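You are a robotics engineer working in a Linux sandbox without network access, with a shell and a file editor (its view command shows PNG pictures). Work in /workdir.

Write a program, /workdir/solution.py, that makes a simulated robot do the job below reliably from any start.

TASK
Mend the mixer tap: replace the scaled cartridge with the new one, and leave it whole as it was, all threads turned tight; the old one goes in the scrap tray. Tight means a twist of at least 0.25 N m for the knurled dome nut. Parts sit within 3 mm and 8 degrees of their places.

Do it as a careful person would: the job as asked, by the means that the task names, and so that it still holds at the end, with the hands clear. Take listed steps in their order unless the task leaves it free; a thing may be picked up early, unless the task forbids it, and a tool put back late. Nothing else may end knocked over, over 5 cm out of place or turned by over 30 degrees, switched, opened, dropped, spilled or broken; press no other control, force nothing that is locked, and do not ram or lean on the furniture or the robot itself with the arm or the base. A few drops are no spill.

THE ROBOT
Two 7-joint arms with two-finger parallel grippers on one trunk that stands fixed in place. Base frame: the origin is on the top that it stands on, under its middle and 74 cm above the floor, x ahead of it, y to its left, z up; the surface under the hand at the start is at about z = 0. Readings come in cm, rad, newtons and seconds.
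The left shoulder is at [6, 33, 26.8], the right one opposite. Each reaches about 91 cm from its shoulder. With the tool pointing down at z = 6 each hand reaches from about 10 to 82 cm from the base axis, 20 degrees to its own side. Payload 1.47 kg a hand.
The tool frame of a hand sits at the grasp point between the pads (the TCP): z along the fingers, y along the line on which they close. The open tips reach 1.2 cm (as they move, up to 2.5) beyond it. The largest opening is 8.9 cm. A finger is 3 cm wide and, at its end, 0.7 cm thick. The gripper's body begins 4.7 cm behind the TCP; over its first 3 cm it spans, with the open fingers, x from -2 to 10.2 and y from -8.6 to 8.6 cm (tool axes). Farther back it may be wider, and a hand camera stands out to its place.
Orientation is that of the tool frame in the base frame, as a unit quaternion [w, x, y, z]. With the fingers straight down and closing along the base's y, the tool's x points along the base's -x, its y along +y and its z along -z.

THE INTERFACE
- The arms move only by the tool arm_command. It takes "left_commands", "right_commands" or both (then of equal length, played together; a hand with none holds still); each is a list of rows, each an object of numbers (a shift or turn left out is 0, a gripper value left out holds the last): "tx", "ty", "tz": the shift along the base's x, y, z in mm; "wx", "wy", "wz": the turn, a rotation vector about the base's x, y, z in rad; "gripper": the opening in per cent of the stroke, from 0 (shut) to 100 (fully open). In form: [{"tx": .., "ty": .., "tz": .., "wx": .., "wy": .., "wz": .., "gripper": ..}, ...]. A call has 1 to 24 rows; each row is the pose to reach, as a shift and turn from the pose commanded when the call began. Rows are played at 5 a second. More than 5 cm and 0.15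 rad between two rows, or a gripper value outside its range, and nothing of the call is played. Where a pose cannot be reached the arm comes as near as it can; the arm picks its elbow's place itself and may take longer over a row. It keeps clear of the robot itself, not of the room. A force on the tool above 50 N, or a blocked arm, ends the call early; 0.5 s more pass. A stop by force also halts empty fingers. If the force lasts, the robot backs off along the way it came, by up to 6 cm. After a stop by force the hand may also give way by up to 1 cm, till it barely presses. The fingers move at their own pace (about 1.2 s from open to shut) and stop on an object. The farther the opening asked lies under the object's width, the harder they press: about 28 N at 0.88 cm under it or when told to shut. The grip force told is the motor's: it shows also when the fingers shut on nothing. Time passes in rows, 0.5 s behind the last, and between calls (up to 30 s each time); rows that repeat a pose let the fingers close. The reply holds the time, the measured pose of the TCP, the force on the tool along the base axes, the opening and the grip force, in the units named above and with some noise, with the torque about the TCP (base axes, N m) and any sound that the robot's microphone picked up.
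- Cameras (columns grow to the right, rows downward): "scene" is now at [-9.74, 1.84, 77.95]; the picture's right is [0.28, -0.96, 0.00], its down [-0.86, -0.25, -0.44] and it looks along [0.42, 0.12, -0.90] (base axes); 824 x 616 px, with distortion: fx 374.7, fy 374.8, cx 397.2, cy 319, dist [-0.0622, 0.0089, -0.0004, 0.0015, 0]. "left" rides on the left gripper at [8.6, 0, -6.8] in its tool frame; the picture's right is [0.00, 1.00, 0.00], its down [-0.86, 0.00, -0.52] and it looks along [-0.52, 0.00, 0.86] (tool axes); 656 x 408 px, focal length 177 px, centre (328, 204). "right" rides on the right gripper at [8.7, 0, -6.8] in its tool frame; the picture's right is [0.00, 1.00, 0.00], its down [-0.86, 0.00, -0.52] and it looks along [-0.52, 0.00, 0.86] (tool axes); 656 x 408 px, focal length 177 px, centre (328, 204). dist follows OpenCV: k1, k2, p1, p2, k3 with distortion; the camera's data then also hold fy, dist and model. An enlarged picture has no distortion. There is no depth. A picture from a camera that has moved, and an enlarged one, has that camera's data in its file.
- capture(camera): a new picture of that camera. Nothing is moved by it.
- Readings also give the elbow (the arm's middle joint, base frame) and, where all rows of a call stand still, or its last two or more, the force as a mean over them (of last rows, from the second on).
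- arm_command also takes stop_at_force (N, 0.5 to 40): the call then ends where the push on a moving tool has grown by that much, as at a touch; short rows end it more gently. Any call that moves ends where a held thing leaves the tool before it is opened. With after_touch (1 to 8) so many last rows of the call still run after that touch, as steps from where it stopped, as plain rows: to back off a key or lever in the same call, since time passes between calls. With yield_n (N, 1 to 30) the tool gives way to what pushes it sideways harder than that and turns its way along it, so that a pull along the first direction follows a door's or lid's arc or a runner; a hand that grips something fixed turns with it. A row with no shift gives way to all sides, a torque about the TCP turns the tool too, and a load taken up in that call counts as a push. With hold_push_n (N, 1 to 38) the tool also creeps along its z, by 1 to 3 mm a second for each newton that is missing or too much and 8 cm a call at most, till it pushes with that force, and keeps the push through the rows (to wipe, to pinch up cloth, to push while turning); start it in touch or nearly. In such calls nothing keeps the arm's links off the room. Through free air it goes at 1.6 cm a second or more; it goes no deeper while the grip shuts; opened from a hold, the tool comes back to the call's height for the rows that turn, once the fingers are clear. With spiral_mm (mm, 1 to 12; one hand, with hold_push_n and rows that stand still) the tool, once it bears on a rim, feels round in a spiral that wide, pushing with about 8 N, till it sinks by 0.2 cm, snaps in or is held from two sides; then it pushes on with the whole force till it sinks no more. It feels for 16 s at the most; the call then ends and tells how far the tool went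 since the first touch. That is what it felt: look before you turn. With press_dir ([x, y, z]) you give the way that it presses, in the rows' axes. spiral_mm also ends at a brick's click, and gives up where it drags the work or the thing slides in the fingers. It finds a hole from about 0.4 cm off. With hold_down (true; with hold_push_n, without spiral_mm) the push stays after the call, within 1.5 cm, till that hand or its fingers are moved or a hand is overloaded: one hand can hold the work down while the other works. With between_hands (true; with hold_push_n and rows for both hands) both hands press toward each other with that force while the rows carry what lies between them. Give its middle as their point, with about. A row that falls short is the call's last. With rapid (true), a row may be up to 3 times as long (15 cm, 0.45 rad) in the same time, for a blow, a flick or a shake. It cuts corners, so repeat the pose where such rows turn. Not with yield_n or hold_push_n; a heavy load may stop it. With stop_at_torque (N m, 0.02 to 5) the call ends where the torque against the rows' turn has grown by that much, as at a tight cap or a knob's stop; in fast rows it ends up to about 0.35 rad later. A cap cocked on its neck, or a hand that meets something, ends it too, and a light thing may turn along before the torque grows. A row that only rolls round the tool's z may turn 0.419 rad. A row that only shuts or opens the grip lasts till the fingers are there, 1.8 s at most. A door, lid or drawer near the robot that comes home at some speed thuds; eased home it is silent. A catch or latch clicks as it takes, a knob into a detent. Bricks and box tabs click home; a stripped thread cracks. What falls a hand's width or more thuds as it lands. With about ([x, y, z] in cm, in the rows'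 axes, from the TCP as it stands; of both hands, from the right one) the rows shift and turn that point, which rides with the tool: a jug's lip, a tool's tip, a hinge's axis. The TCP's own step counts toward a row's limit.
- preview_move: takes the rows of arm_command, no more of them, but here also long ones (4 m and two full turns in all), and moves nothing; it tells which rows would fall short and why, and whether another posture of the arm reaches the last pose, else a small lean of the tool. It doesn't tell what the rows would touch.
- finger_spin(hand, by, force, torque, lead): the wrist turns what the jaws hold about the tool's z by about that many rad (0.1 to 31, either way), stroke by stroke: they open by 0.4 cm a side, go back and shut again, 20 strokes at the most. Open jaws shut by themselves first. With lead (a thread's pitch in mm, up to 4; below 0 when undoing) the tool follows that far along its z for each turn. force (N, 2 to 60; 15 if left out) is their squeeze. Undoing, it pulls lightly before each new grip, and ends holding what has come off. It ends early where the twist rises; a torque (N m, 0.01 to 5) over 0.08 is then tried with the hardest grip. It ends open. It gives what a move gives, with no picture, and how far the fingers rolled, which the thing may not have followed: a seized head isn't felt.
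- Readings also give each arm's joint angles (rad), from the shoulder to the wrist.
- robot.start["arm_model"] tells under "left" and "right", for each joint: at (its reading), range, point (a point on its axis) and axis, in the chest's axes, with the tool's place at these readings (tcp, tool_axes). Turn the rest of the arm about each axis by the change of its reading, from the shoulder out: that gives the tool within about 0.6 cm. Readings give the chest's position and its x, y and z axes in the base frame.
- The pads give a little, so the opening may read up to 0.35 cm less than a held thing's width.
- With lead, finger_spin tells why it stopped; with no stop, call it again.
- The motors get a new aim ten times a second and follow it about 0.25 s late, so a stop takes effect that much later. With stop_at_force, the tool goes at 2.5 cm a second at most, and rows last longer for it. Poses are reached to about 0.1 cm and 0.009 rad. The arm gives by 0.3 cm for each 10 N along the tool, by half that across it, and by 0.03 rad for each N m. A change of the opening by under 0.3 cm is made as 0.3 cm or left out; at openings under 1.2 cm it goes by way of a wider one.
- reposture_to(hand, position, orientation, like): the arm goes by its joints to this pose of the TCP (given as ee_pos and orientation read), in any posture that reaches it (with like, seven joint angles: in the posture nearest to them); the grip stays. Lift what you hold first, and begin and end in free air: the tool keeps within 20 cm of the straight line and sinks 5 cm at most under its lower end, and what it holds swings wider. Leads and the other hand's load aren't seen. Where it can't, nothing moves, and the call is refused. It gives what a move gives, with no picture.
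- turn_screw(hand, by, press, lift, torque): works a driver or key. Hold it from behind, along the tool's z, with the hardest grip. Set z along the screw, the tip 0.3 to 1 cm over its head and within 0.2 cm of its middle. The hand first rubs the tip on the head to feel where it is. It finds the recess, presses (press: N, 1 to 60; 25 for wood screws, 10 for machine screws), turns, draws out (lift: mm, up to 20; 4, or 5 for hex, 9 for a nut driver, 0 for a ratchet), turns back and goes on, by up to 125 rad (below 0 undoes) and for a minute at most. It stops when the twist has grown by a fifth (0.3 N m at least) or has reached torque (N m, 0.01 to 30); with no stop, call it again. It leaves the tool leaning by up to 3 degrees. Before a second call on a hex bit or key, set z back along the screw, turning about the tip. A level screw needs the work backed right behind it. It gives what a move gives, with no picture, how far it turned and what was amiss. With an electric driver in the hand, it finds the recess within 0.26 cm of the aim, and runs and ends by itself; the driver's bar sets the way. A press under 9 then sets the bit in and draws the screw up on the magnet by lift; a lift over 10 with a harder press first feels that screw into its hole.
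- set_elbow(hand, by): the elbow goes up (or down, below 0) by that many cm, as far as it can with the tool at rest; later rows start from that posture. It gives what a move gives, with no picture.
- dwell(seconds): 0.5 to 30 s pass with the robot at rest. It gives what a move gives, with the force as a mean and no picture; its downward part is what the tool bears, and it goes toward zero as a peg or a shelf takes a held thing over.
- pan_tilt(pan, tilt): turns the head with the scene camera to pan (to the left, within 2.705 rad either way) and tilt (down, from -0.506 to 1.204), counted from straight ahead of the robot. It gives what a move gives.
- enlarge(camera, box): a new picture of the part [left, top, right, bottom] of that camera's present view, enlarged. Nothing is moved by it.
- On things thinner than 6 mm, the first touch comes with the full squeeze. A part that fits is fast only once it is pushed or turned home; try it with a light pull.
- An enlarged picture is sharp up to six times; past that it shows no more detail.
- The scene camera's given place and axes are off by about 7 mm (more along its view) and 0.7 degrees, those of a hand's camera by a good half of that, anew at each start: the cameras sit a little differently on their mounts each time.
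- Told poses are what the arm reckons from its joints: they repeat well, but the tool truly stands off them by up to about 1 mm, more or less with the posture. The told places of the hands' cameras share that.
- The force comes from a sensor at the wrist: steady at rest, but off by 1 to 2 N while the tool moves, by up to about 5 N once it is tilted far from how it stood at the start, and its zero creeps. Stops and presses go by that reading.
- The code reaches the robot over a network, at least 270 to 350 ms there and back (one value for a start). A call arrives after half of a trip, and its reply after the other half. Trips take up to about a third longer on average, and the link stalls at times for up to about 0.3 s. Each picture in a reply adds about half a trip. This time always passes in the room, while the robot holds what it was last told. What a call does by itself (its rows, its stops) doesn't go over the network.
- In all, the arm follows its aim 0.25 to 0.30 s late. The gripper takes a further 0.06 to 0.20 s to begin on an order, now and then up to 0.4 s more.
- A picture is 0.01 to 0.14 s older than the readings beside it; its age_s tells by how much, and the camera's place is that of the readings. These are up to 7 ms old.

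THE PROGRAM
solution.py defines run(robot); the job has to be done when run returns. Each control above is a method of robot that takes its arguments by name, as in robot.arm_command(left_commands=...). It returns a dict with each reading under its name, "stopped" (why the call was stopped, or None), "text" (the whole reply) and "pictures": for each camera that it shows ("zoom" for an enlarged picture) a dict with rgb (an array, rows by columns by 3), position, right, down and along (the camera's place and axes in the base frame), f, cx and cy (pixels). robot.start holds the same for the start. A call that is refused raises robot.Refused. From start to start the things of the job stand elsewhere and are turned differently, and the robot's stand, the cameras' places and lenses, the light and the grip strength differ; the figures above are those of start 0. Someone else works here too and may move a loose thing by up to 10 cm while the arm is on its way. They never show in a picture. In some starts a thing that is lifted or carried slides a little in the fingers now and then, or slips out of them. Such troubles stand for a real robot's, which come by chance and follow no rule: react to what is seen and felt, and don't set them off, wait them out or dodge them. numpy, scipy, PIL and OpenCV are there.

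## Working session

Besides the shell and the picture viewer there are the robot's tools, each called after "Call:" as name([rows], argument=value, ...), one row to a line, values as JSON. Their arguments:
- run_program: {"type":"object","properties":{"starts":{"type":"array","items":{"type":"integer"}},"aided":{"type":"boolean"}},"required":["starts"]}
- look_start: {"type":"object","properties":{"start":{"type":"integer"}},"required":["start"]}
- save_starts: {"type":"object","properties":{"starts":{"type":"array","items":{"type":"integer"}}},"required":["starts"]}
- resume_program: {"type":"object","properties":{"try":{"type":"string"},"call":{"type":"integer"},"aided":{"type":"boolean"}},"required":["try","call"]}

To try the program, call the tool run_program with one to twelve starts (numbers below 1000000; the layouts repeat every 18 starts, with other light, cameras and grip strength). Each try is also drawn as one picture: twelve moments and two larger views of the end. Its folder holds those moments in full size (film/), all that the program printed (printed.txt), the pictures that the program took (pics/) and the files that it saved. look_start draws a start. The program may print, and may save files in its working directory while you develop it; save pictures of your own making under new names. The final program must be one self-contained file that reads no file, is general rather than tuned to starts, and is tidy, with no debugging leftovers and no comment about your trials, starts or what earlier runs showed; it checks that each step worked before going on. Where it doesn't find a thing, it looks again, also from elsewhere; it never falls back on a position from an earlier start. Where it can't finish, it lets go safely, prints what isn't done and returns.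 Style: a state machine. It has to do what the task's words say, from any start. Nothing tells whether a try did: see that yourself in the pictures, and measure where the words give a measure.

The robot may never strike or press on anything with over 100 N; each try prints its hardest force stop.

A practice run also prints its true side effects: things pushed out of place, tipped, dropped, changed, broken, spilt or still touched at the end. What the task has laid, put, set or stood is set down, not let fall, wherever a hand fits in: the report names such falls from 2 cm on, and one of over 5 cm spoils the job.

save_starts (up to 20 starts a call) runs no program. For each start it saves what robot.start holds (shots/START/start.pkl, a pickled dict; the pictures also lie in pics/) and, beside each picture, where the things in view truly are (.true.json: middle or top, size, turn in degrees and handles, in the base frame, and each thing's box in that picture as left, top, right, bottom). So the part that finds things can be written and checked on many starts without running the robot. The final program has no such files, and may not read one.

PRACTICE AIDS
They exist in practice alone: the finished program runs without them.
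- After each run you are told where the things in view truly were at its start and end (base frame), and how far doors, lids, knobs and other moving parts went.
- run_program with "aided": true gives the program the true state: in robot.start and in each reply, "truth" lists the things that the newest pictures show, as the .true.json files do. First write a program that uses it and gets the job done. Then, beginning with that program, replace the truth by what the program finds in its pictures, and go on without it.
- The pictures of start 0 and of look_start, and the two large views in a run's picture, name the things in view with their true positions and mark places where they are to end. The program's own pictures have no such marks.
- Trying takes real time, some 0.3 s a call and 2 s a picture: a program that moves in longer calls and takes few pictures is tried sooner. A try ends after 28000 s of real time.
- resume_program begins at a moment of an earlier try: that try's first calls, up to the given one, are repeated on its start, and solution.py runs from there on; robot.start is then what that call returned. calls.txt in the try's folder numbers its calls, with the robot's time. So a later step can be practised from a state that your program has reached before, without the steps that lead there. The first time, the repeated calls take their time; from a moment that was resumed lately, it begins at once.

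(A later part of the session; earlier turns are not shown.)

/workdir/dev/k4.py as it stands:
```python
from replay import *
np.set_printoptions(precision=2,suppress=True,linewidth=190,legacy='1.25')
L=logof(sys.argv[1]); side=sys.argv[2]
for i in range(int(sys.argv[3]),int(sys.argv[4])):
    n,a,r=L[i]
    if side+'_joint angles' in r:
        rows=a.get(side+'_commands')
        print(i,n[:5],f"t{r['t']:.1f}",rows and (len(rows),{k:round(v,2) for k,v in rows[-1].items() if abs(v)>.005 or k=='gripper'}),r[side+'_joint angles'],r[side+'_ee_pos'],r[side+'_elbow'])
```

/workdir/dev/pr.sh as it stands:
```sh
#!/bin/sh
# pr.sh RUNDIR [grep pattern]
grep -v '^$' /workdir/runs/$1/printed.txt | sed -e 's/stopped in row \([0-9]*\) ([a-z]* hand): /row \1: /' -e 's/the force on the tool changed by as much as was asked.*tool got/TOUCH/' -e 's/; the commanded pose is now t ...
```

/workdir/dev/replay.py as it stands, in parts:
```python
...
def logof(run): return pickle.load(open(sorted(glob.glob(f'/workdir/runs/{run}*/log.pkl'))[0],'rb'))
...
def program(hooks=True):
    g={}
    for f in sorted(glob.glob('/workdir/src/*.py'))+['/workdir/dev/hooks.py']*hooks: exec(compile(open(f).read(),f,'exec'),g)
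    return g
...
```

```bash
cd /workdir; for s in 0 3 4 6 7 8 9 10 11 12 14 23; do echo "== $s"; dev/pr.sh 022_start$s 'Setb|withst|Giving|seen False|NO MAT|seek.*(old|nut|lever)|sank' | cut -c1-190 | head -14; done
```

```text
== 0
Setback in undoing the dome nut: the dome nut is still on its thread.
Setback in undoing the dome nut: the dome nut is still on its thread.
Setback in undoing the dome nut: a move was stopped: row 4: the arm was blocked.
Setback in undoing the dome nut: a move was stopped: row 3: the arm was blocked.
Setback in undoing the dome nut: a move was stopped: row 3: the arm was blocked.
Setback in undoing the dome nut: a move was stopped: row 3: the arm was blocked.
Setback in undoing the dome nut: a move was stopped: row 3: the arm was blocked.
== 3
The dome nut withstands 0.47 N m.
== 4
The dome nut withstands 0.61 N m.
[327 t610]     left stopped: row 3: it sank and bears again, or is held from two sides p [34.08, 22.74, 15.26] F [0.2, -0.5, 0.5] w 3.8
== 6
The dome nut withstands 0.51 N m.
== 7
The dome nut withstands 0.45 N m.
== 8
[217 t372]     left stopped: row 3: it sank and bears again, or is held from two sides p [34.01, 22.58, 12.82] F [0.5, 0.8, -0.1] w 5.28
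The dome nut withstands 0.47 N m.
== 9
The dome nut withstands 0.45 N m.
== 10
Setback in setting the dome nut on: the dome nut slipped out of the fingers.
[221 t357]   seek nut merit 0.86
The dome nut withstands 0.42 N m.
== 11
Setback in undoing the dome nut: the dome nut is still on its thread.
The dome nut withstands 0.44 N m.
[340 t641]     right stopped: row 3: it sank and bears again, or is held from two sides p [33.99, -22.6, 15.38] F [-1.0, 0.1, 1.7] w 3.81
== 12
The dome nut withstands 0.45 N m.
== 14
The dome nut withstands 0.52 N m.
[302 t549]   seek lever merit 0.74
[315 t572]   seek lever merit 0.88
[331 t603]   seek lever merit 0.90
[350 t634]   seek lever merit 0.61
[363 t663]   seek lever merit 0.92
[383 t694]   seek lever merit 0.64
Setback in setting the lever on: the lever is not where it was seen.
[398 t724]   seek lever merit 0.90
[413 t755]   seek lever merit 0.91
[433 t786]   seek lever merit 0.66
[450 t817]   seek lever merit 0.65
Setback in setting the lever on: the lever is not where it was seen.
[473 t862]   seek lever merit 0.89
== 23
The dome nut withstands 0.43 N m.
```

```bash
cd /workdir; dev/pr.sh 022_start0 | sed -n '/remove_nut/,$p' | head -60; echo; dev/pr.sh 022_start14 | sed -n '/fit_lever/,$p' | head -90
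```

```text
[70 t106] == remove_nut cpu 18
[77 t119]  right took nut lean 0 roll -0.8 w 5.28 square True
[80 t122]    stroke done 1.20 of -1.6..1.2 turned 1.20 M [-0.06 -0.12 -0.04] F [-2.2  2.1 -0.1] j [ 0.24 -0.15 -0.27]
[81 t124]     right stopped: row 4: TOUCH p [18.03, 25.08, 12.16] F [-1.0, 1.4, -0.3] w 5.28
[86 t131]    stroke done 1.20 of -1.6..1.2 turned 4.00 M [-0.11 -0.01 -0.04] F [-2.8  0.7  1.9] j [ 0.31 -0.19 -0.5 ]
[87 t133]     right stopped: row 5: TOUCH p [18.03, 25.01, 12.29] F [-2.6, 3.4, -0.6] w 5.2
[92 t141]    stroke done 1.20 of -1.6..1.2 turned 6.80 M [ 0.    0.1  -0.01] F [-2.7  1.1  1.3] j [ 0.33 -0.2  -0.5 ]
[93 t143]     right stopped: row 5: TOUCH p [18.01, 25.06, 12.33] F [-0.1, 0.3, -0.1] w 5.28
[98 t150]    stroke done 1.20 of -1.6..1.2 turned 9.60 M [ 0.02  0.02 -0.04] F [-1.7 -1.7  0.8] j [ 0.35 -0.21 -0.48]
[99 t152]     right stopped: row 5: TOUCH p [18.01, 25.03, 12.37] F [-0.9, -0.2, -0.1] w 5.28
[104 t160]    stroke done 1.20 of -1.6..1.2 turned 12.40 M [-0.02 -0.13  0.02] F [-3.3  0.4  0.6] j [ 0.37 -0.22 -0.49]
[105 t162]     right stopped: row 5: TOUCH p [18.02, 25.03, 12.44] F [-2.3, -1.2, 0.7] w 5.2
[110 t170]    stroke done 1.20 of -1.6..1.2 turned 15.20 M [-0.2   0.19 -0.05] F [-4.1 -0.6  2.1] j [ 0.39 -0.23 -0.48]
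[111 t172]     right stopped: row 6: TOUCH p [18.0, 25.06, 12.56] F [-0.7, 0.7, -0.1] w 5.28
[116 t180]    stroke done 1.20 of -1.6..1.2 turned 18.00 M [-0.05 -0.09 -0.02] F [-2.5  2.   0. ] j [ 0.4  -0.24 -0.46]
[117 t182]     right stopped: row 5: TOUCH p [18.01, 25.04, 12.6] F [-0.9, 0.6, -0.1] w 5.28
[122 t189]    stroke done 1.20 of -1.6..1.2 turned 20.80 M [-0.07  0.02 -0.04] F [-4.   0.5  0.3] j [ 0.41 -0.25 -0.47]
[123 t191]     right stopped: row 5: TOUCH p [18.0, 25.05, 12.65] F [-2.3, 1.8, 0.5] w 5.24
[128 t200]    stroke done 1.20 of -1.6..1.2 turned 23.60 M [-0.08  0.19 -0.05] F [-3.8  1.9  0.7] j [ 0.43 -0.26 -0.47]
[129 t201]     right stopped: row 4: TOUCH p [18.0, 25.07, 12.74] F [-0.5, 0.9, -0.6] w 5.24
[134 t209]    stroke done 1.20 of -1.6..1.2 turned 26.40 M [-0.01 -0.04 -0.05] F [-2.4  1.4 -0.2] j [ 0.44 -0.27 -0.45]
[135 t211]     right stopped: row 5: TOUCH p [18.01, 25.05, 12.75] F [-1.0, 0.8, -0.2] w 5.28
[140 t218]    stroke done 1.20 of -1.6..1.2 turned 29.20 M [-0.08  0.01 -0.05] F [-4.4  0.5  1.9] j [ 0.45 -0.27 -0.47]
[141 t220]     right stopped: row 4: TOUCH p [18.03, 25.08, 12.83] F [-2.3, 3.0, 0.0] w 5.28
[146 t228]    stroke done 1.20 of -1.6..1.2 turned 32.00 M [-0.06 -0.1  -0.01] F [-4.7  2.1  0.5] j [ 0.46 -0.28 -0.46]
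[147 t230]     right stopped: row 5: TOUCH p [18.0, 25.07, 12.92] F [-1.4, 2.0, -1.8] w 5.24
[152 t238]    stroke done 1.20 of -1.6..1.2 turned 34.80 M [-0.18 -0.06 -0.05] F [-2.9 -2.   1.9] j [ 0.47 -0.28 -0.44]
[153 t240]     right stopped: row 5: TOUCH p [18.04, 25.02, 12.81] F [-1.9, 0.6, -0.3] w 5.28
[158 t249]    stroke done 1.20 of -1.6..1.2 turned 37.60 M [-0.14  0.2  -0.05] F [-3.6  1.7  0. ] j [ 0.48 -0.29 -0.45]
[159 t251]     right stopped: row 5: TOUCH p [18.02, 25.04, 12.82] F [-2.5, -1.2, 1.2] w 5.28
[164 t259]    stroke done 1.20 of -1.6..1.2 turned 40.40 M [-0.03 -0.06 -0.03] F [-4.6  1.3  0.9] j [ 0.49 -0.29 -0.46]
[165 t260]     right stopped: row 4: TOUCH p [18.0, 25.07, 12.83] F [-1.2, -0.7, 0.8] w 5.28
[170 t268]    stroke done 1.20 of -1.6..1.2 turned 43.20 M [-0.05 -0.07 -0.05] F [-2.9 -1.9  2. ] j [ 0.49 -0.3  -0.43]
[171 t270]     right stopped: row 5: TOUCH p [18.02, 25.03, 12.86] F [-1.5, 0.1, -0.1] w 5.28
[176 t278]    stroke done 1.20 of -1.6..1.2 turned 46.00 M [-0.1  -0.07 -0.03] F [-4.   1.2  1.8] j [ 0.5  -0.3  -0.44]
[177 t280]     right stopped: row 5: TOUCH p [18.01, 25.05, 12.82] F [-2.5, 2.8, 0.1] w 5.28
[184 t289]   examine nut right merit 0.76 at [18.1  25.03  9.77] yaw 45 tilt 0 | err [ 0.1   0.03 -0.03] -0deg truetilt 0
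Setback in undoing the dome nut: the dome nut is still on its thread.
[184 t289] == take_stock cpu 19
[184 t289] == remove_nut cpu 19
[185 t289]    preview: right hand would fall short: row 8, 9, 10, 11, 12, 13, 14, 15, 16 (row 8: the arm would meet the other arm; short by 0.0 cm and 0.052 rad; no clear posture reaches the la
[186 t289]    preview: right hand would fall short: row 9, 10, 11, 12, 13, 14 (row 9: the arm would meet the other arm; short by 0.0 cm and 0.175 rad; no clear posture reaches the last pose fro
[187 t289]    preview: right hand would fall short: row 9, 10, 11, 12 (row 9: the arm would meet the other arm; short by 0.0 cm and 0.157 rad; no clear posture reaches the last pose from here; 
[188 t289]    preview: right hand would fall short: row 9, 10 (row 9: the arm would meet the other arm; short by 0.4 cm and 0.0 rad; no clear posture reaches the last pose from here; it does wi
[189 t289]    preview: right hand would fall short: row 8, 9, 10, 11, 12, 13, 14, 15, 16, 17, 18 (row 8: the arm would meet the other arm; short by 0.0 cm and 0.07 rad; no clear posture reaches
[190 t289]    preview: right hand would fall short: row 2, 3, 4, 5, 6, 7, 8, 9, 10, 11, 12, 13, 14, 15, 16, 17 (row 2: the arm would meet the other arm; short by 2.5 cm and 0.0 rad; another pos
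[191 t289]    preview: right hand would fall short: row 8, 9, 10, 11, 12, 13, 14, 15, 16, 17, 18, 19, 20 (row 8: the arm would meet the other arm; short by 0.0 cm and 0.07 rad; another posture 
[192 t289]    preview: right hand would fall short: row 7, 8, 9, 10, 11, 12, 13, 14, 15, 16, 17, 18, 19, 20, 21, 22, 23, 24 (row 7: the arm would meet the other arm; short by 0.0 cm and 0.087 r
[198 t301]   examine nut right merit 0.84 at [18.11 25.    9.89] yaw 45 tilt 0 | err [0.11 0.   0.09] -0deg truetilt 0
[201 t308]  right took nut lean 0 roll -1.9 w 5.24 square True
[204 t310]    stroke done 2.20 of -0.6..2.2 turned 2.20 M [-0.01  0.08 -0.04] F [-0.6  3.4  0.2] j [ 0.41 -0.25 -0.15]
[205 t312]     right stopped: row 5: TOUCH p [18.05, 25.09, 12.49] F [-0.5, 0.9, 0.1] w 5.24
[210 t320]    stroke done 2.20 of -0.6..2.2 turned 5.00 M [-0.11 -0.02 -0.04] F [-2.   2.3 -0.3] j [ 0.47 -0.28 -0.45]
[211 t322]     right stopped: row 5: TOUCH p [18.04, 25.02, 12.56] F [-2.0, 2.6, -0.4] w 5.28
[216 t330]    stroke done 2.20 of -0.6..2.2 turned 7.80 M [-0.08  0.03 -0.03] F [-2.7  0.2  1.2] j [ 0.48 -0.29 -0.43]
[217 t332]     right stopped: row 5: TOUCH p [18.05, 24.95, 12.65] F [-1.7, 2.5, -1.2] w 5.28
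[222 t340]    stroke done 2.20 of -0.6..2.2 turned 10.60 M [-0.09  0.01 -0.03] F [-3.4  3.5  0.8] j [ 0.49 -0.29 -0.45]
[223 t342]     right stopped: row 6: TOUCH p [18.02, 25.01, 12.78] F [-2.2, 3.3, -0.6] w 5.28
[228 t350]    stroke done 2.20 of -0.6..2.2 turned 13.40 M [-0.06  0.3  -0.03] F [-4.   4.2  0.5] j [ 0.5  -0.3  -0.45]
[229 t352]     right stopped: row 5: TOUCH p [17.98, 25.12, 12.84] F [-0.2, 1.2, -0.1] w 5.2

[292 t540] == fit_lever cpu 25
[298 t549]   examine lever right merit 0.35 at [21.33 12.85  2.68] yaw 162 tilt 175 | err [1.71 4.67 2.6 ] 0deg truetilt 22 BAD
[302 t549]   examine lever right merit 0.74 at [17.66  1.62  3.12] yaw -18 tilt 178 | err [-0.15  0.2   2.09] -180deg truetilt 22 BAD
[302 t549]   seek lever merit 0.74
[306 t562]   examine lever right merit 0.70 at [17.66  1.64  2.68] yaw -18 tilt 175 | err [-0.08  0.41  2.59] 180deg truetilt 22 BAD
[310 t572]   examine lever right merit 0.28 at [17.43  1.84  2.69] yaw -23 tilt 176 | err [0.01 0.51 2.61] 175deg truetilt 22 BAD
[314 t572]   examine lever right merit 0.58 at [ 9.93 34.41  1.94] yaw 179 tilt 165 | err [-8.67 25.99  1.62] 17deg truetilt 22 BAD
[315 t572]   examine lever scene merit 0.88 at [16.17  0.94  1.12] yaw 163 tilt 20 | err [-1.57 -0.05  3.08] 1deg truetilt 22 BAD
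[315 t572]   seek lever merit 0.88
[322 t593]   examine lever right merit 0.73 at [17.61  1.46  2.68] yaw -17 tilt 175 | err [-0.19  0.24  2.59] -179deg truetilt 22 BAD
[327 t603]   examine lever right merit 0.28 at [17.77  1.26  2.67] yaw -18 tilt 176 | err [-0.02  0.03  2.59] -180deg truetilt 22 BAD
[331 t603]   examine lever scene merit 0.90 at [16.15  0.92  1.19] yaw 162 tilt 20 | err [-1.59 -0.07  3.13] 0deg truetilt 22 BAD
[331 t603]   seek lever merit 0.90
[338 t624]   examine lever right merit 0.71 at [17.64  1.63  2.69] yaw -18 tilt 175 | err [-0.15  0.41  2.6 ] -180deg truetilt 22 BAD
[343 t634]   examine lever right merit 0.41 at [17.97  1.2   0.32] yaw -164 tilt 9 | err [-1.28  0.05  2.64] 34deg truetilt 22 BAD
[347 t634]   examine lever right merit 0.38 at [21.59  1.11  2.23] yaw -25 tilt 99 | err [ 1.33 -0.18  2.62] 173deg truetilt 22 BAD
[348 t634]   examine lever right merit 0.23 at [22.61 -1.28  2.68] yaw 15 tilt 175 | err [ 3.21 -2.47  2.59] -147deg truetilt 22 BAD
[349 t634]   examine lever left merit 0.61 at [17.07  1.31  3.1 ] yaw -22 tilt 173 | err [-0.77 -0.06  2.11] 176deg truetilt 22 BAD
[350 t634]   examine lever right merit 0.19 at [29.33  9.27  0.  ] yaw 51 tilt 0 | err [13.41  2.39  2.6 ] -111deg truetilt 22 BAD
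[350 t634]   seek lever merit 0.61
[354 t652]   examine lever right merit 0.67 at [17.72  1.39  2.67] yaw -18 tilt 175 | err [-0.08  0.17  2.58] -180deg truetilt 22 BAD
[359 t663]   examine lever right merit 0.27 at [17.74  1.43  2.66] yaw -18 tilt 176 | err [-0.06  0.2   2.58] -180deg truetilt 22 BAD
[363 t663]   examine lever scene merit 0.92 at [16.09  0.83  1.3 ] yaw 162 tilt 22 | err [-1.6  -0.16  3.18] -0deg truetilt 22 BAD
[363 t663]   seek lever merit 0.92
[370 t683]   examine lever right merit 0.72 at [17.66  1.62  2.69] yaw -17 tilt 175 | err [-0.14  0.4   2.61] -179deg truetilt 22 BAD
[376 t694]   examine lever right merit 0.40 at [21.49  1.5   2.71] yaw 11 tilt 176 | err [2.37 0.34 2.63] -151deg truetilt 22 BAD
[380 t694]   examine lever right merit 0.42 at [17.98  1.25  0.26] yaw -167 tilt 8 | err [-1.13  0.13  2.6 ] 31deg truetilt 22 BAD
[381 t694]   examine lever right merit 0.23 at [22.76 -1.46  2.66] yaw 15 tilt 175 | err [ 3.31 -2.65  2.57] -147deg truetilt 22 BAD
[382 t694]   examine lever left merit 0.64 at [17.15  1.18  2.96] yaw -25 tilt 162 | err [-0.99 -0.14  1.66] 173deg truetilt 22 BAD
[383 t694]   examine lever right merit 0.00 at [33.02  5.95  2.71] yaw -43 tilt 175 | err [16.8   3.94  2.63] 155deg truetilt 22 BAD
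[383 t694]   seek lever merit 0.64
[388 t715]   examine lever right merit 0.58 at [17.1   1.68  2.69] yaw -22 tilt 175 | err [-0.41  0.39  2.6 ] 176deg truetilt 22 BAD
Setback in setting the lever on: the lever is not where it was seen.
[388 t715] == take_stock cpu 78
[388 t715] == fit_lever cpu 78
[393 t724]   examine lever right merit 0.32 at [17.72  1.5   2.65] yaw -17 tilt 176 | err [-0.09  0.27  2.55] -179deg truetilt 22 BAD
[397 t724]   examine lever right merit 0.25 at [10.72 29.28  1.95] yaw 131 tilt 90 | err [-8.35 28.26  2.62] -31deg truetilt 22 BAD
[398 t724]   examine lever scene merit 0.90 at [16.08  0.83  1.3 ] yaw 162 tilt 22 | err [-1.6  -0.16  3.18] -0deg truetilt 22 BAD
[398 t724]   seek lever merit 0.90
[405 t746]   examine lever right merit 0.72 at [17.57  1.42  2.68] yaw -18 tilt 175 | err [-0.22  0.2   2.59] -180deg truetilt 22 BAD
[409 t755]   examine lever right merit 0.27 at [17.36  1.91  2.68] yaw -22 tilt 175 | err [-0.14  0.61  2.6 ] 176deg truetilt 22 BAD
[413 t755]   examine lever scene merit 0.91 at [16.14  0.92  1.19] yaw 162 tilt 20 | err [-1.59 -0.07  3.13] 0deg truetilt 22 BAD
[413 t755]   seek lever merit 0.91
[420 t775]   examine lever right merit 0.72 at [17.67  1.62  2.69] yaw -17 tilt 175 | err [-0.13  0.4   2.6 ] -179deg truetilt 22 BAD
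[426 t786]   examine lever right merit 0.41 at [17.69  1.39  0.43] yaw -167 tilt 9 | err [-1.37  0.29  2.73] 31deg truetilt 22 BAD
[430 t786]   examine lever right merit 0.31 at [21.46  1.71  2.67] yaw 11 tilt 175 | err [2.36 0.56 2.59] -151deg truetilt 22 BAD
[431 t786]   examine lever left merit 0.66 at [17.14  1.21  2.92] yaw -25 tilt 162 | err [-0.89 -0.06  1.97] 173deg truetilt 22 BAD
[432 t786]   examine lever right merit 0.20 at [29.4   9.28 -0.03] yaw 53 tilt 0 | err [13.55  2.52  2.56] -109deg truetilt 22 BAD
[433 t786]   examine lever right merit 0.16 at [27.94  5.38  2.64] yaw -177 tilt 175 | err [ 9.24 -2.88  2.55] 21deg truetilt 22 BAD
[433 t786]   seek lever merit 0.66
[438 t807]   examine lever right merit 0.64 at [17.3   1.42  2.19] yaw -22 tilt 164 | err [-0.46  0.29  1.87] 176deg truetilt 22 BAD
[443 t817]   examine lever right merit 0.39 at [21.4   0.93  1.85] yaw -94 tilt 90 | err [ 1.42 -0.22  2.56] 104deg truetilt 22 BAD
[447 t817]   examine lever right merit 0.28 at [21.19  0.36  1.89] yaw -96 tilt 90 | err [ 1.23 -0.74  2.59] 102deg truetilt 22 BAD
[448 t817]   examine lever right merit 0.20 at [ 32.4  -14.68   2.89] yaw -52 tilt 90 | err [ 10.25 -18.28   3.6 ] 146deg truetilt 22 BAD
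[449 t817]   examine lever right merit 0.20 at [ 29.58 -13.48   1.06] yaw 48 tilt 1 | err [ 13.52 -20.56   3.64] -114deg truetilt 22 BAD
[450 t817]   examine lever left merit 0.65 at [17.11  1.25  3.02] yaw -25 tilt 164 | err [-0.9  -0.07  1.88] 173deg truetilt 22 BAD
[450 t817]   seek lever merit 0.65
[455 t837]   examine lever right merit 0.64 at [17.36  1.39  2.18] yaw -22 tilt 162 | err [-0.49  0.27  1.83] 176deg truetilt 22 BAD
[459 t846]   examine lever right merit 0.53 at [17.25  1.58  0.72] yaw 175 tilt 13 | err [-1.31  0.57  2.89] 13deg truetilt 22 BAD
Setback in setting the lever on: the lever is not where it was seen.
[459 t846] == take_stock cpu 114
[459 t846] == fit_lever cpu 114
[463 t851]   examine lever right merit 0.64 at [17.6   1.36  2.7 ] yaw -17 tilt 175 | err [-0.19  0.14  2.61] -179deg truetilt 22 BAD
[469 t862]   examine lever right merit 0.34 at [17.36  2.15  2.56] yaw -17 tilt 165 | err [-0.1   0.73  2.01] -179deg truetilt 22 BAD
[473 t862]   examine lever scene merit 0.89 at [16.15  0.92  1.19] yaw 162 tilt 20 | err [-1.59 -0.07  3.13] 0deg truetilt 22 BAD
[473 t862]   seek lever merit 0.89
[480 t882]   examine lever right merit 0.71 at [17.58  1.42  2.68] yaw -18 tilt 175 | err [-0.21  0.2   2.59] -180deg truetilt 22 BAD
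[485 t892]   examine lever right merit 0.26 at [17.71  1.46  2.66] yaw -18 tilt 176 | err [-0.07  0.23  2.55] -180deg truetilt 22 BAD
[489 t892]   examine lever right merit 0.52 at [ 9.89 34.77  1.99] yaw -178 tilt 165 | err [-8.68 26.35  1.68] 20deg truetilt 22 BAD
[490 t892]   examine lever scene merit 0.90 at [16.15  0.91  1.19] yaw 162 tilt 20 | err [-1.59 -0.08  3.13] 0deg truetilt 22 BAD
[490 t892]   seek lever merit 0.90
[497 t912]   examine lever right merit 0.69 at [17.66  1.62  2.69] yaw -17 tilt 175 | err [-0.14  0.4   2.6 ] -179deg truetilt 22 BAD
[502 t922]   examine lever right merit 0.45 at [17.94  1.29  0.28] yaw -163 tilt 8 | err [-1.35  0.13  2.61] 35deg truetilt 22 BAD
[506 t922]   examine lever right merit 0.39 at [18.14  1.28  0.15] yaw -163 tilt 6 | err [-1.23  0.07  2.55] 35deg truetilt 22 BAD
[507 t922]   examine lever right merit 0.19 at [18.36  1.38 -0.02] yaw 61 tilt 0 | err [ 2.77 -4.93  2.58] -101deg truetilt 22 BAD
[508 t922]   examine lever left merit 0.70 at [17.28  1.18  3.04] yaw -25 tilt 160 | err [-0.92 -0.12  1.76] 173deg truetilt 22 BAD
[509 t922]   examine lever right merit 0.17 at [28.01  5.35  2.65] yaw -178 tilt 175 | err [ 9.31 -2.9   2.55] 20deg truetilt 22 BAD
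[509 t922]   seek lever merit 0.70
[513 t940]   examine lever right merit 0.70 at [17.66  1.63  2.69] yaw -18 tilt 175 | err [-0.13  0.41  2.6 ] -180deg truetilt 22 BAD
[517 t948]   examine lever right merit 0.45 at [17.91  1.27  0.32] yaw -165 tilt 8 | err [-1.31  0.13  2.66] 33deg truetilt 22 BAD
[521 t954]   examine lever right merit 0.63 at [17.59  1.33  2.59] yaw -16 tilt 170 | err [-0.19  0.16  2.38] -178deg truetilt 22 BAD
Setback in setting the lever on: the lever is not where it was seen.
[521 t954] == take_stock cpu 140
[521 t954] == fit_lever cpu 140
[527 t965]   examine lever right merit 0.25 at [17.35  1.9   2.69] yaw -22 tilt 175 | err [-0.17  0.6   2.6 ] 176deg truetilt 22 BAD
[531 t965]   examine lever scene merit 0.89 at [16.13  0.89  1.22] yaw 162 tilt 21 | err [-1.59 -0.1   3.15] 0deg truetilt 22 BAD
[531 t965]   seek lever merit 0.89
[538 t984]   examine lever right merit 0.71 at [17.65  1.62  2.69] yaw -18 tilt 175 | err [-0.15  0.4   2.6 ] -180deg truetilt 22 BAD
[543 t994]   examine lever right merit 0.43 at [17.77  1.31  0.39] yaw -165 tilt 9 | err [-1.41  0.19  2.7 ] 33deg truetilt 22 BAD
[547 t994]   examine lever right merit 0.42 at [17.73  1.32  0.41] yaw -166 tilt 9 | err [-1.37  0.21  2.71] 32deg truetilt 22 BAD
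```

```bash
cd /workdir; dev/pr.sh 022_start14 'lever' | head -12; cd dev; python k4.py 022_start0 right 78 94 | cut -c1-200; python k5.py 022_start14 298 302 306 315
```

```text
[51 t77] == remove_lever cpu 18
[58 t91]  right took lever lean 0 roll -1.5 w 3.81 square True
[67 t104]   load lever seen True at [20.85  7.75  7.38] yaw 160 tilt 0 | err [-0.07 -0.15 -0.12] -0deg truetilt 0
[70 t110]   lowered lever to [20.84  7.8   0.  ] left -0.12
[73 t113]   examine lever right merit 0.89 at [20.86  8.    0.03] yaw 160 tilt 0 | err [-0.1   0.01  0.03] 0deg truetilt 0
[292 t540] == fit_lever cpu 25
[298 t549]   examine lever right merit 0.35 at [21.33 12.85  2.68] yaw 162 tilt 175 | err [1.71 4.67 2.6 ] 0deg truetilt 22 BAD
[302 t549]   examine lever right merit 0.74 at [17.66  1.62  3.12] yaw -18 tilt 178 | err [-0.15  0.2   2.09] -180deg truetilt 22 BAD
[302 t549]   seek lever merit 0.74
[306 t562]   examine lever right merit 0.70 at [17.66  1.64  2.68] yaw -18 tilt 175 | err [-0.08  0.41  2.59] 180deg truetilt 22 BAD
[310 t572]   examine lever right merit 0.28 at [17.43  1.84  2.69] yaw -23 tilt 176 | err [0.01 0.51 2.61] 175deg truetilt 22 BAD
[314 t572]   examine lever right merit 0.58 at [ 9.93 34.41  1.94] yaw 179 tilt 165 | err [-8.67 25.99  1.62] 17deg truetilt 22 BAD
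79 arm_c t121.8 (4, {'tz': 0.29, 'wz': 1.2}) [1.164, 0.529, 0.244, 1.651, -0.147, 0.977, -0.265] [18.03, 25.08, 12.16] [12.37, -14.89, 49.51]
80 arm_c t123.5 (9, {'tz': 9.0}) [1.162, 0.527, 0.246, 1.653, -0.147, 0.976, -0.267] [18.03, 25.08, 12.16] [12.43, -14.91, 49.59]
81 arm_c t124.5 (1, {'tx': 0.86, 'ty': -0.6, 'tz': 0.27}) [1.164, 0.529, 0.244, 1.649, -0.147, 0.981, -0.258] [18.03, 25.08, 12.16] [12.4, -14.89, 49.51]
82 arm_c t126.4 (1, {'gripper': 79.21}) [1.164, 0.529, 0.244, 1.649, -0.148, 0.981, -0.258] [18.03, 25.08, 12.16] [12.4, -14.89, 49.51]
83 arm_c t127.8 (8, {'wz': -2.8}) [1.23, 0.518, 0.159, 1.655, -0.093, 0.976, 0.241] [18.19, 24.99, 12.25] [11.49, -14.81, 49.71]
84 arm_c t129.9 (1, {'gripper': 0.0}) [1.23, 0.52, 0.162, 1.649, -0.093, 0.981, 0.236] [18.05, 25.01, 12.27] [11.61, -14.81, 49.71]
85 arm_c t131.4 (8, {'tz': 0.67, 'wz': 2.8}) [1.11, 0.536, 0.311, 1.646, -0.187, 0.993, -0.499] [18.03, 25.02, 12.29] [13.09, -14.98, 49.4]
86 arm_c t133.3 (9, {'tz': 9.0}) [1.11, 0.536, 0.312, 1.648, -0.187, 0.991, -0.501] [18.03, 25.01, 12.29] [13.08, -15.09, 49.5]
87 arm_c t134.7 (3, {'tx': 0.86, 'ty': 0.1, 'tz': -0.36, 'wz': -0.26}) [1.141, 0.529, 0.271, 1.651, -0.159, 0.984, -0.26] [18.04, 25.01, 12.29] [12.69, -15.0, 49.51]
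88 arm_c t136.2 (1, {'gripper': 79.21}) [1.148, 0.531, 0.264, 1.646, -0.169, 0.99, -0.246] [18.3, 24.94, 12.2] [12.59, -14.9, 49.5]
89 arm_c t137.4 (8, {'wz': -2.8}) [1.215, 0.522, 0.18, 1.651, -0.11, 0.981, 0.251] [18.33, 24.94, 12.2] [11.81, -14.79, 49.59]
90 arm_c t139.5 (1, {'gripper': 0.0}) [1.215, 0.522, 0.183, 1.648, -0.11, 0.983, 0.244] [18.08, 25.07, 12.31] [11.81, -14.79, 49.59]
91 arm_c t141.0 (8, {'tz': 0.67, 'wz': 2.8}) [1.093, 0.536, 0.333, 1.649, -0.202, 0.988, -0.499] [18.01, 25.06, 12.33] [13.3, -15.1, 49.49]
92 arm_c t142.7 (9, {'tz': 9.0}) [1.091, 0.536, 0.335, 1.649, -0.202, 0.988, -0.499] [18.01, 25.06, 12.33] [13.3, -15.1, 49.49]
93 arm_c t144.1 (3, {'tx': 1.06, 'ty': -0.4, 'tz': -0.09, 'wz': -0.27}) [1.127, 0.531, 0.29, 1.651, -0.175, 0.983, -0.246] [18.03, 25.07, 12.32] [12.89, -15.08, 49.5]
298 lever right 0.34903398 [21.33 12.85  2.68]
302 lever right 0.7441118 [17.66  1.62  3.12]
306 lever right 0.6971949 [17.66  1.64  2.68]
315 lever scene 0.8819018 [16.17  0.94  1.12]
```

View /workdir/dev/m.png

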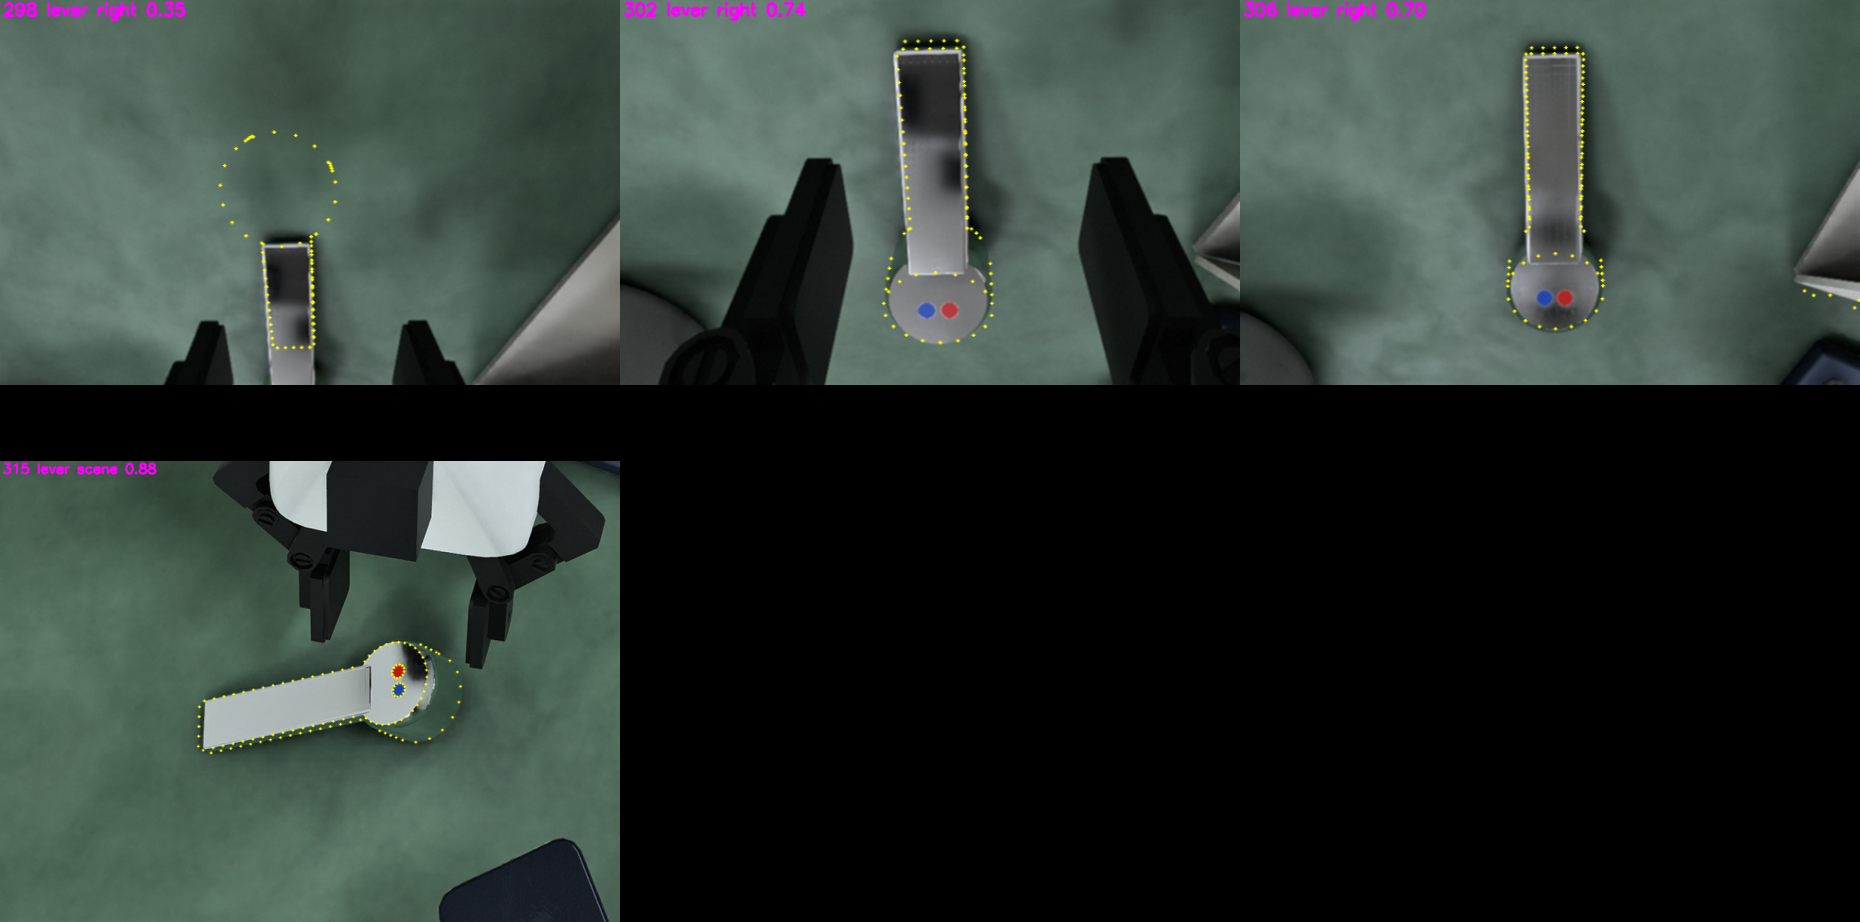

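```bash
cd /workdir/dev; python - <<'E'
from replay import *
np.set_printoptions(precision=2,suppress=True,linewidth=190,legacy='1.25')
g=program(False)
L=logof('022_start0')
for i in (77,78,83,85):
    print(i,[round(r['wz'],2) for r in L[i][1]['right_commands']],L[i][1]['right_commands'][0]); print('\n'.join(l for l in L[i][2]['text'].splitlines() if not l.startswith(('left','chest','head'))))
E
grep -n -E '^ *(7[7-9]|8[0-6])\b' ../runs/022_start0/calls.txt
```

```text
77 [-0.2, -0.4, -0.6, -0.8, -1.0, -1.2, -1.4, -1.6, -1.8] {'tx': 0.0, 'ty': 0.0, 'tz': 0.0, 'wx': 0.0, 'wy': 0.0, 'wz': -0.20000000000000004, 'gripper': 79.5505617977528}
every row is in reach
78 [0.2, 0.4, 0.6, 0.8, 1.0, 1.2, 1.4] {'tx': 0.0, 'ty': 0.0, 'tz': 0.0, 'wx': 0.0, 'wy': 0.0, 'wz': 0.2, 'gripper': 79.5505617977528}
every row is in reach
83 [-0.35, -0.7, -1.05, -1.4, -1.75, -2.1, -2.45, -2.8] {'tx': 0.0, 'ty': 0.0, 'tz': 0.0, 'wx': -1.456259287935523e-18, 'wy': 1.5176295847156575e-19, 'wz': -0.35000000000000026}
t: 127.8
right_ee_pos: [18.19, 24.99, 12.25]
right_orientation: [-0.001, 0.831, 0.557, 0.0]
right_ft_force: [-0.3, 0.5, 0.1]
right_moment: [-0.08, -0.04, 0.01]
right_grip_width: 7.05
right_grasp_force: 0.1
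right_joint angles: [1.23, 0.518, 0.159, 1.655, -0.093, 0.976, 0.241]
right_elbow: [11.49, -14.81, 49.71]
right hand out of reach, approached as far as the arm can: row 2 (row 2: the arm would meet the other arm; short by 0.0 cm and 0.175 rad)
right joints allow a turn about the tool's z of: [0.0, -0.698]
85 [0.35, 0.7, 1.05, 1.4, 1.75, 2.1, 2.45, 2.8] {'tx': 0.0, 'ty': 0.0, 'tz': 0.08355634512323462, 'wx': 0.0, 'wy': 0.0, 'wz': 0.35000000000000014}
t: 131.4
right_ee_pos: [18.03, 25.02, 12.29]
right_orientation: [0.0, 0.548, 0.837, -0.002]
right_ft_force: [-2.8, 0.7, 1.9]
right_moment: [-0.11, -0.01, -0.04]
right_grip_width: 5.2
right_grasp_force: 27.6
right_joint angles: [1.11, 0.536, 0.311, 1.646, -0.187, 0.993, -0.499]
right_elbow: [13.09, -14.98, 49.4]
right hand out of reach, approached as far as the arm can: row 3 (row 3: the arm would meet the other arm; short by 0.0 cm and 0.262 rad)
right joints allow a turn about the tool's z of: [3.84, 0.0]
77:77 119.8 s preview_move
78:78 120.2 s preview_move
79:79 121.8 s arm_command
80:80 123.5 s arm_command
81:81 124.5 s arm_command
82:82 126.4 s arm_command
83:83 127.8 s arm_command
84:84 129.9 s arm_command
85:85 131.4 s arm_command
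86:86 133.3 s arm_command
```

```bash
cd /workdir; dev/pr.sh 022_start11 | sed -n '/remove_nut/,/scrap_old/p' | head -60 | cut -c1-150; cd dev; python k4.py 022_start11 right 76 92 | cut -c1-200
```

```text
[72 t110] == remove_nut cpu 21
[79 t124]  right took nut lean 0 roll -0.1 w 5.27 square True
[82 t127]    stroke done 2.40 of -2.4..2.4 turned 2.40 M [-0.24  0.18 -0.05] F [-3.7  1.3  2.7] j [-0.45 -0.27 -2.11]
[83 t128]     right stopped: row 3: TOUCH p [33.91, -22.61, 12.2] F [1.2, 2.0, -0.1] w 5.27
[88 t141]    stroke done 2.40 of -2.4..2.4 turned 7.20 M [ 0.15 -0.08 -0.03] F [-5.  -0.7  1.7] j [-0.44 -0.28 -2.1 ]
[89 t142]     right stopped: row 4: TOUCH p [34.01, -22.63, 12.26] F [-1.5, -0.9, 0.2] w 5.27
[94 t155]    stroke done 2.40 of -2.4..2.4 turned 12.00 M [ 0.19 -0.14 -0.04] F [-3.3 -2.7  2.5] j [-0.44 -0.28 -2.09]
[95 t156]     right stopped: row 3: TOUCH p [34.07, -22.66, 12.44] F [-0.8, -2.8, 0.3] w 5.27
[100 t168]    stroke done 2.40 of -2.4..2.4 turned 16.80 M [-0.15  0.   -0.01] F [ 0.4 -5.2  0.8] j [-0.44 -0.27 -2.1 ]
[101 t170]     right stopped: row 4: TOUCH p [34.03, -22.67, 12.58] F [1.2, -3.7, 0.0] w 5.27
[106 t183]    stroke done 2.40 of -2.4..2.4 turned 21.60 M [-0.07 -0.2  -0.04] F [ 1.8 -7.6  1.1] j [-0.45 -0.28 -2.1 ]
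[107 t184]     right stopped: row 4: TOUCH p [34.06, -22.66, 12.72] F [0.0, -6.7, 2.1] w 5.27
[112 t197]    stroke done 2.40 of -2.4..2.4 turned 26.40 M [-0.26 -0.1   0.  ] F [ 4.9 -9.6  0.1] j [-0.43 -0.27 -2.1 ]
[113 t199]     right stopped: row 5: TOUCH p [34.04, -22.63, 12.94] F [1.9, -4.7, -0.6] w 5.27
[118 t211]    stroke done 2.40 of -2.4..2.4 turned 31.20 M [-0.31 -0.02 -0.01] F [ 1.8 -7.8  2.8] j [-0.41 -0.24 -2.12]
[119 t214]     right stopped: row 6: TOUCH p [34.0, -22.61, 13.03] F [1.6, -4.6, -1.1] w 5.24
[124 t226]    stroke done 2.40 of -2.4..2.4 turned 36.00 M [-0.29  0.   -0.02] F [ 2.2 -8.1  2.4] j [-0.41 -0.24 -2.12]
[125 t228]     right stopped: row 6: TOUCH p [33.97, -22.58, 13.09] F [1.4, -4.0, 0.4] w 5.24
[130 t240]    stroke done 2.40 of -2.4..2.4 turned 40.80 M [-0.25 -0.06  0.  ] F [ 5.  -8.5  0. ] j [-0.4  -0.25 -2.11]
[131 t242]     right stopped: row 5: TOUCH p [33.99, -22.59, 12.93] F [0.9, -3.8, -1.0] w 5.24
[136 t255]    stroke done 2.40 of -2.4..2.4 turned 45.60 M [-0.23 -0.11  0.  ] F [ 4.2 -9.1  1.7] j [-0.41 -0.25 -2.12]
[137 t257]     right stopped: row 6: TOUCH p [34.07, -22.62, 12.99] F [1.5, -3.8, -1.2] w 5.27
[144 t269]   examine nut right merit 0.89 at [ 33.93 -22.6   10.3 ] yaw -90 tilt 1 | err [ 0.03 -0.01  0.07] 0deg truetilt 0
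Setback in undoing the dome nut: the dome nut is still on its thread.
[144 t269] == take_stock cpu 21
[144 t269] == remove_nut cpu 21
[149 t278]   examine nut right merit 0.89 at [ 34.   -22.58  10.27] yaw -90 tilt 0 | err [0.1  0.02 0.07] 0deg truetilt 0
[152 t284]  right took nut lean 0 roll -0.1 w 5.27 square True
[155 t288]    stroke done 2.40 of -2.4..2.4 turned 2.40 M [-0.09  0.    0.  ] F [-0.5  0.  -0.2] j [-0.43 -0.27 -2.1 ]
[165 t306]   load nut seen True at [ 35.93 -44.98   7.44] yaw -127 tilt 0 | err [0.03 0.02 0.03] -0deg truetilt 0
[168 t312]     right stopped: row 6: TOUCH p [36.02, -45.04, 2.64] F [-0.2, 0.2, 0.1] w 5.27
[168 t312]   lowered nut to [ 36. -45.   0.] left 0.03
[171 t314]   examine nut right merit 0.97 at [ 36.09 -45.     0.06] yaw -120 tilt 0 | err [ 0.09 -0.    0.05] -0deg truetilt 0
[171 t314] == scrap_old cpu 22
76 arm_c t118.4 (1, {}) [0.37, -0.527, -0.014, 2.714, -0.01, 0.956, 0.096] [33.96, -22.66, 16.66] [-3.5, -36.78, 54.81]
77 arm_c t121.2 (5, {'tz': -45.0}) [0.368, -0.428, -0.012, 2.787, -0.01, 0.782, 0.096] [33.98, -22.62, 12.12] [-0.91, -35.69, 55.59]
78 arm_c t123.5 (1, {'gripper': 0.0}) [0.368, -0.429, -0.012, 2.787, -0.009, 0.784, 0.094] [33.97, -22.61, 12.14] [-0.91, -35.69, 55.59]
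81 arm_c t126.6 (7, {'tz': 0.57, 'wz': 2.4}) [0.777, -0.471, -0.447, 2.78, -0.269, 0.812, -2.108] [33.91, -22.61, 12.2] [1.11, -41.0, 55.1]
82 arm_c t128.3 (9, {'tz': 9.0}) [0.778, -0.469, -0.449, 2.779, -0.267, 0.813, -2.11] [33.91, -22.61, 12.2] [1.22, -41.01, 55.1]
83 arm_c t129.4 (1, {'tx': 0.9, 'ty': 0.07, 'tz': 0.2, 'wy': -0.01, 'wz': -0.01}) [0.775, -0.469, -0.442, 2.78, -0.271, 0.812, -2.094] [33.91, -22.6, 12.19] [1.12, -40.9, 55.09]
84 arm_c t131.4 (1, {'gripper': 79.21}) [0.775, -0.468, -0.44, 2.779, -0.271, 0.812, -2.094] [33.91, -22.6, 12.19] [1.12, -40.9, 55.09]
85 arm_c t134.8 (13, {'wz': -4.8}) [-0.066, -0.469, 0.443, 2.782, 0.279, 0.803, 2.279] [34.11, -22.64, 12.17] [-2.9, -30.1, 55.1]
86 arm_c t137.1 (1, {'gripper': 0.0}) [-0.065, -0.471, 0.443, 2.782, 0.279, 0.806, 2.279] [33.99, -22.55, 12.16] [-2.88, -30.2, 55.12]
87 arm_c t140.6 (13, {'tz': 1.15, 'wz': 4.8}) [0.77, -0.473, -0.438, 2.78, -0.276, 0.81, -2.096] [34.01, -22.63, 12.26] [1.0, -40.99, 55.01]
88 arm_c t142.3 (9, {'tz': 9.0}) [0.771, -0.471, -0.438, 2.779, -0.274, 0.812, -2.098] [34.01, -22.63, 12.26] [1.0, -40.89, 55.1]
89 arm_c t143.4 (1, {'tx': -0.1, 'ty': 0.27, 'tz': 0.75}) [0.771, -0.471, -0.438, 2.779, -0.274, 0.813, -2.096] [34.02, -22.63, 12.26] [1.11, -40.89, 55.09]
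90 arm_c t145.4 (1, {'gripper': 79.21}) [0.771, -0.469, -0.436, 2.779, -0.274, 0.813, -2.094] [34.02, -22.63, 12.26] [1.11, -40.89, 55.09]
91 arm_c t148.9 (13, {'wz': -4.8}) [-0.077, -0.475, 0.454, 2.777, 0.279, 0.812, 2.285] [34.1, -22.61, 12.33] [-2.99, -29.99, 54.99]
```

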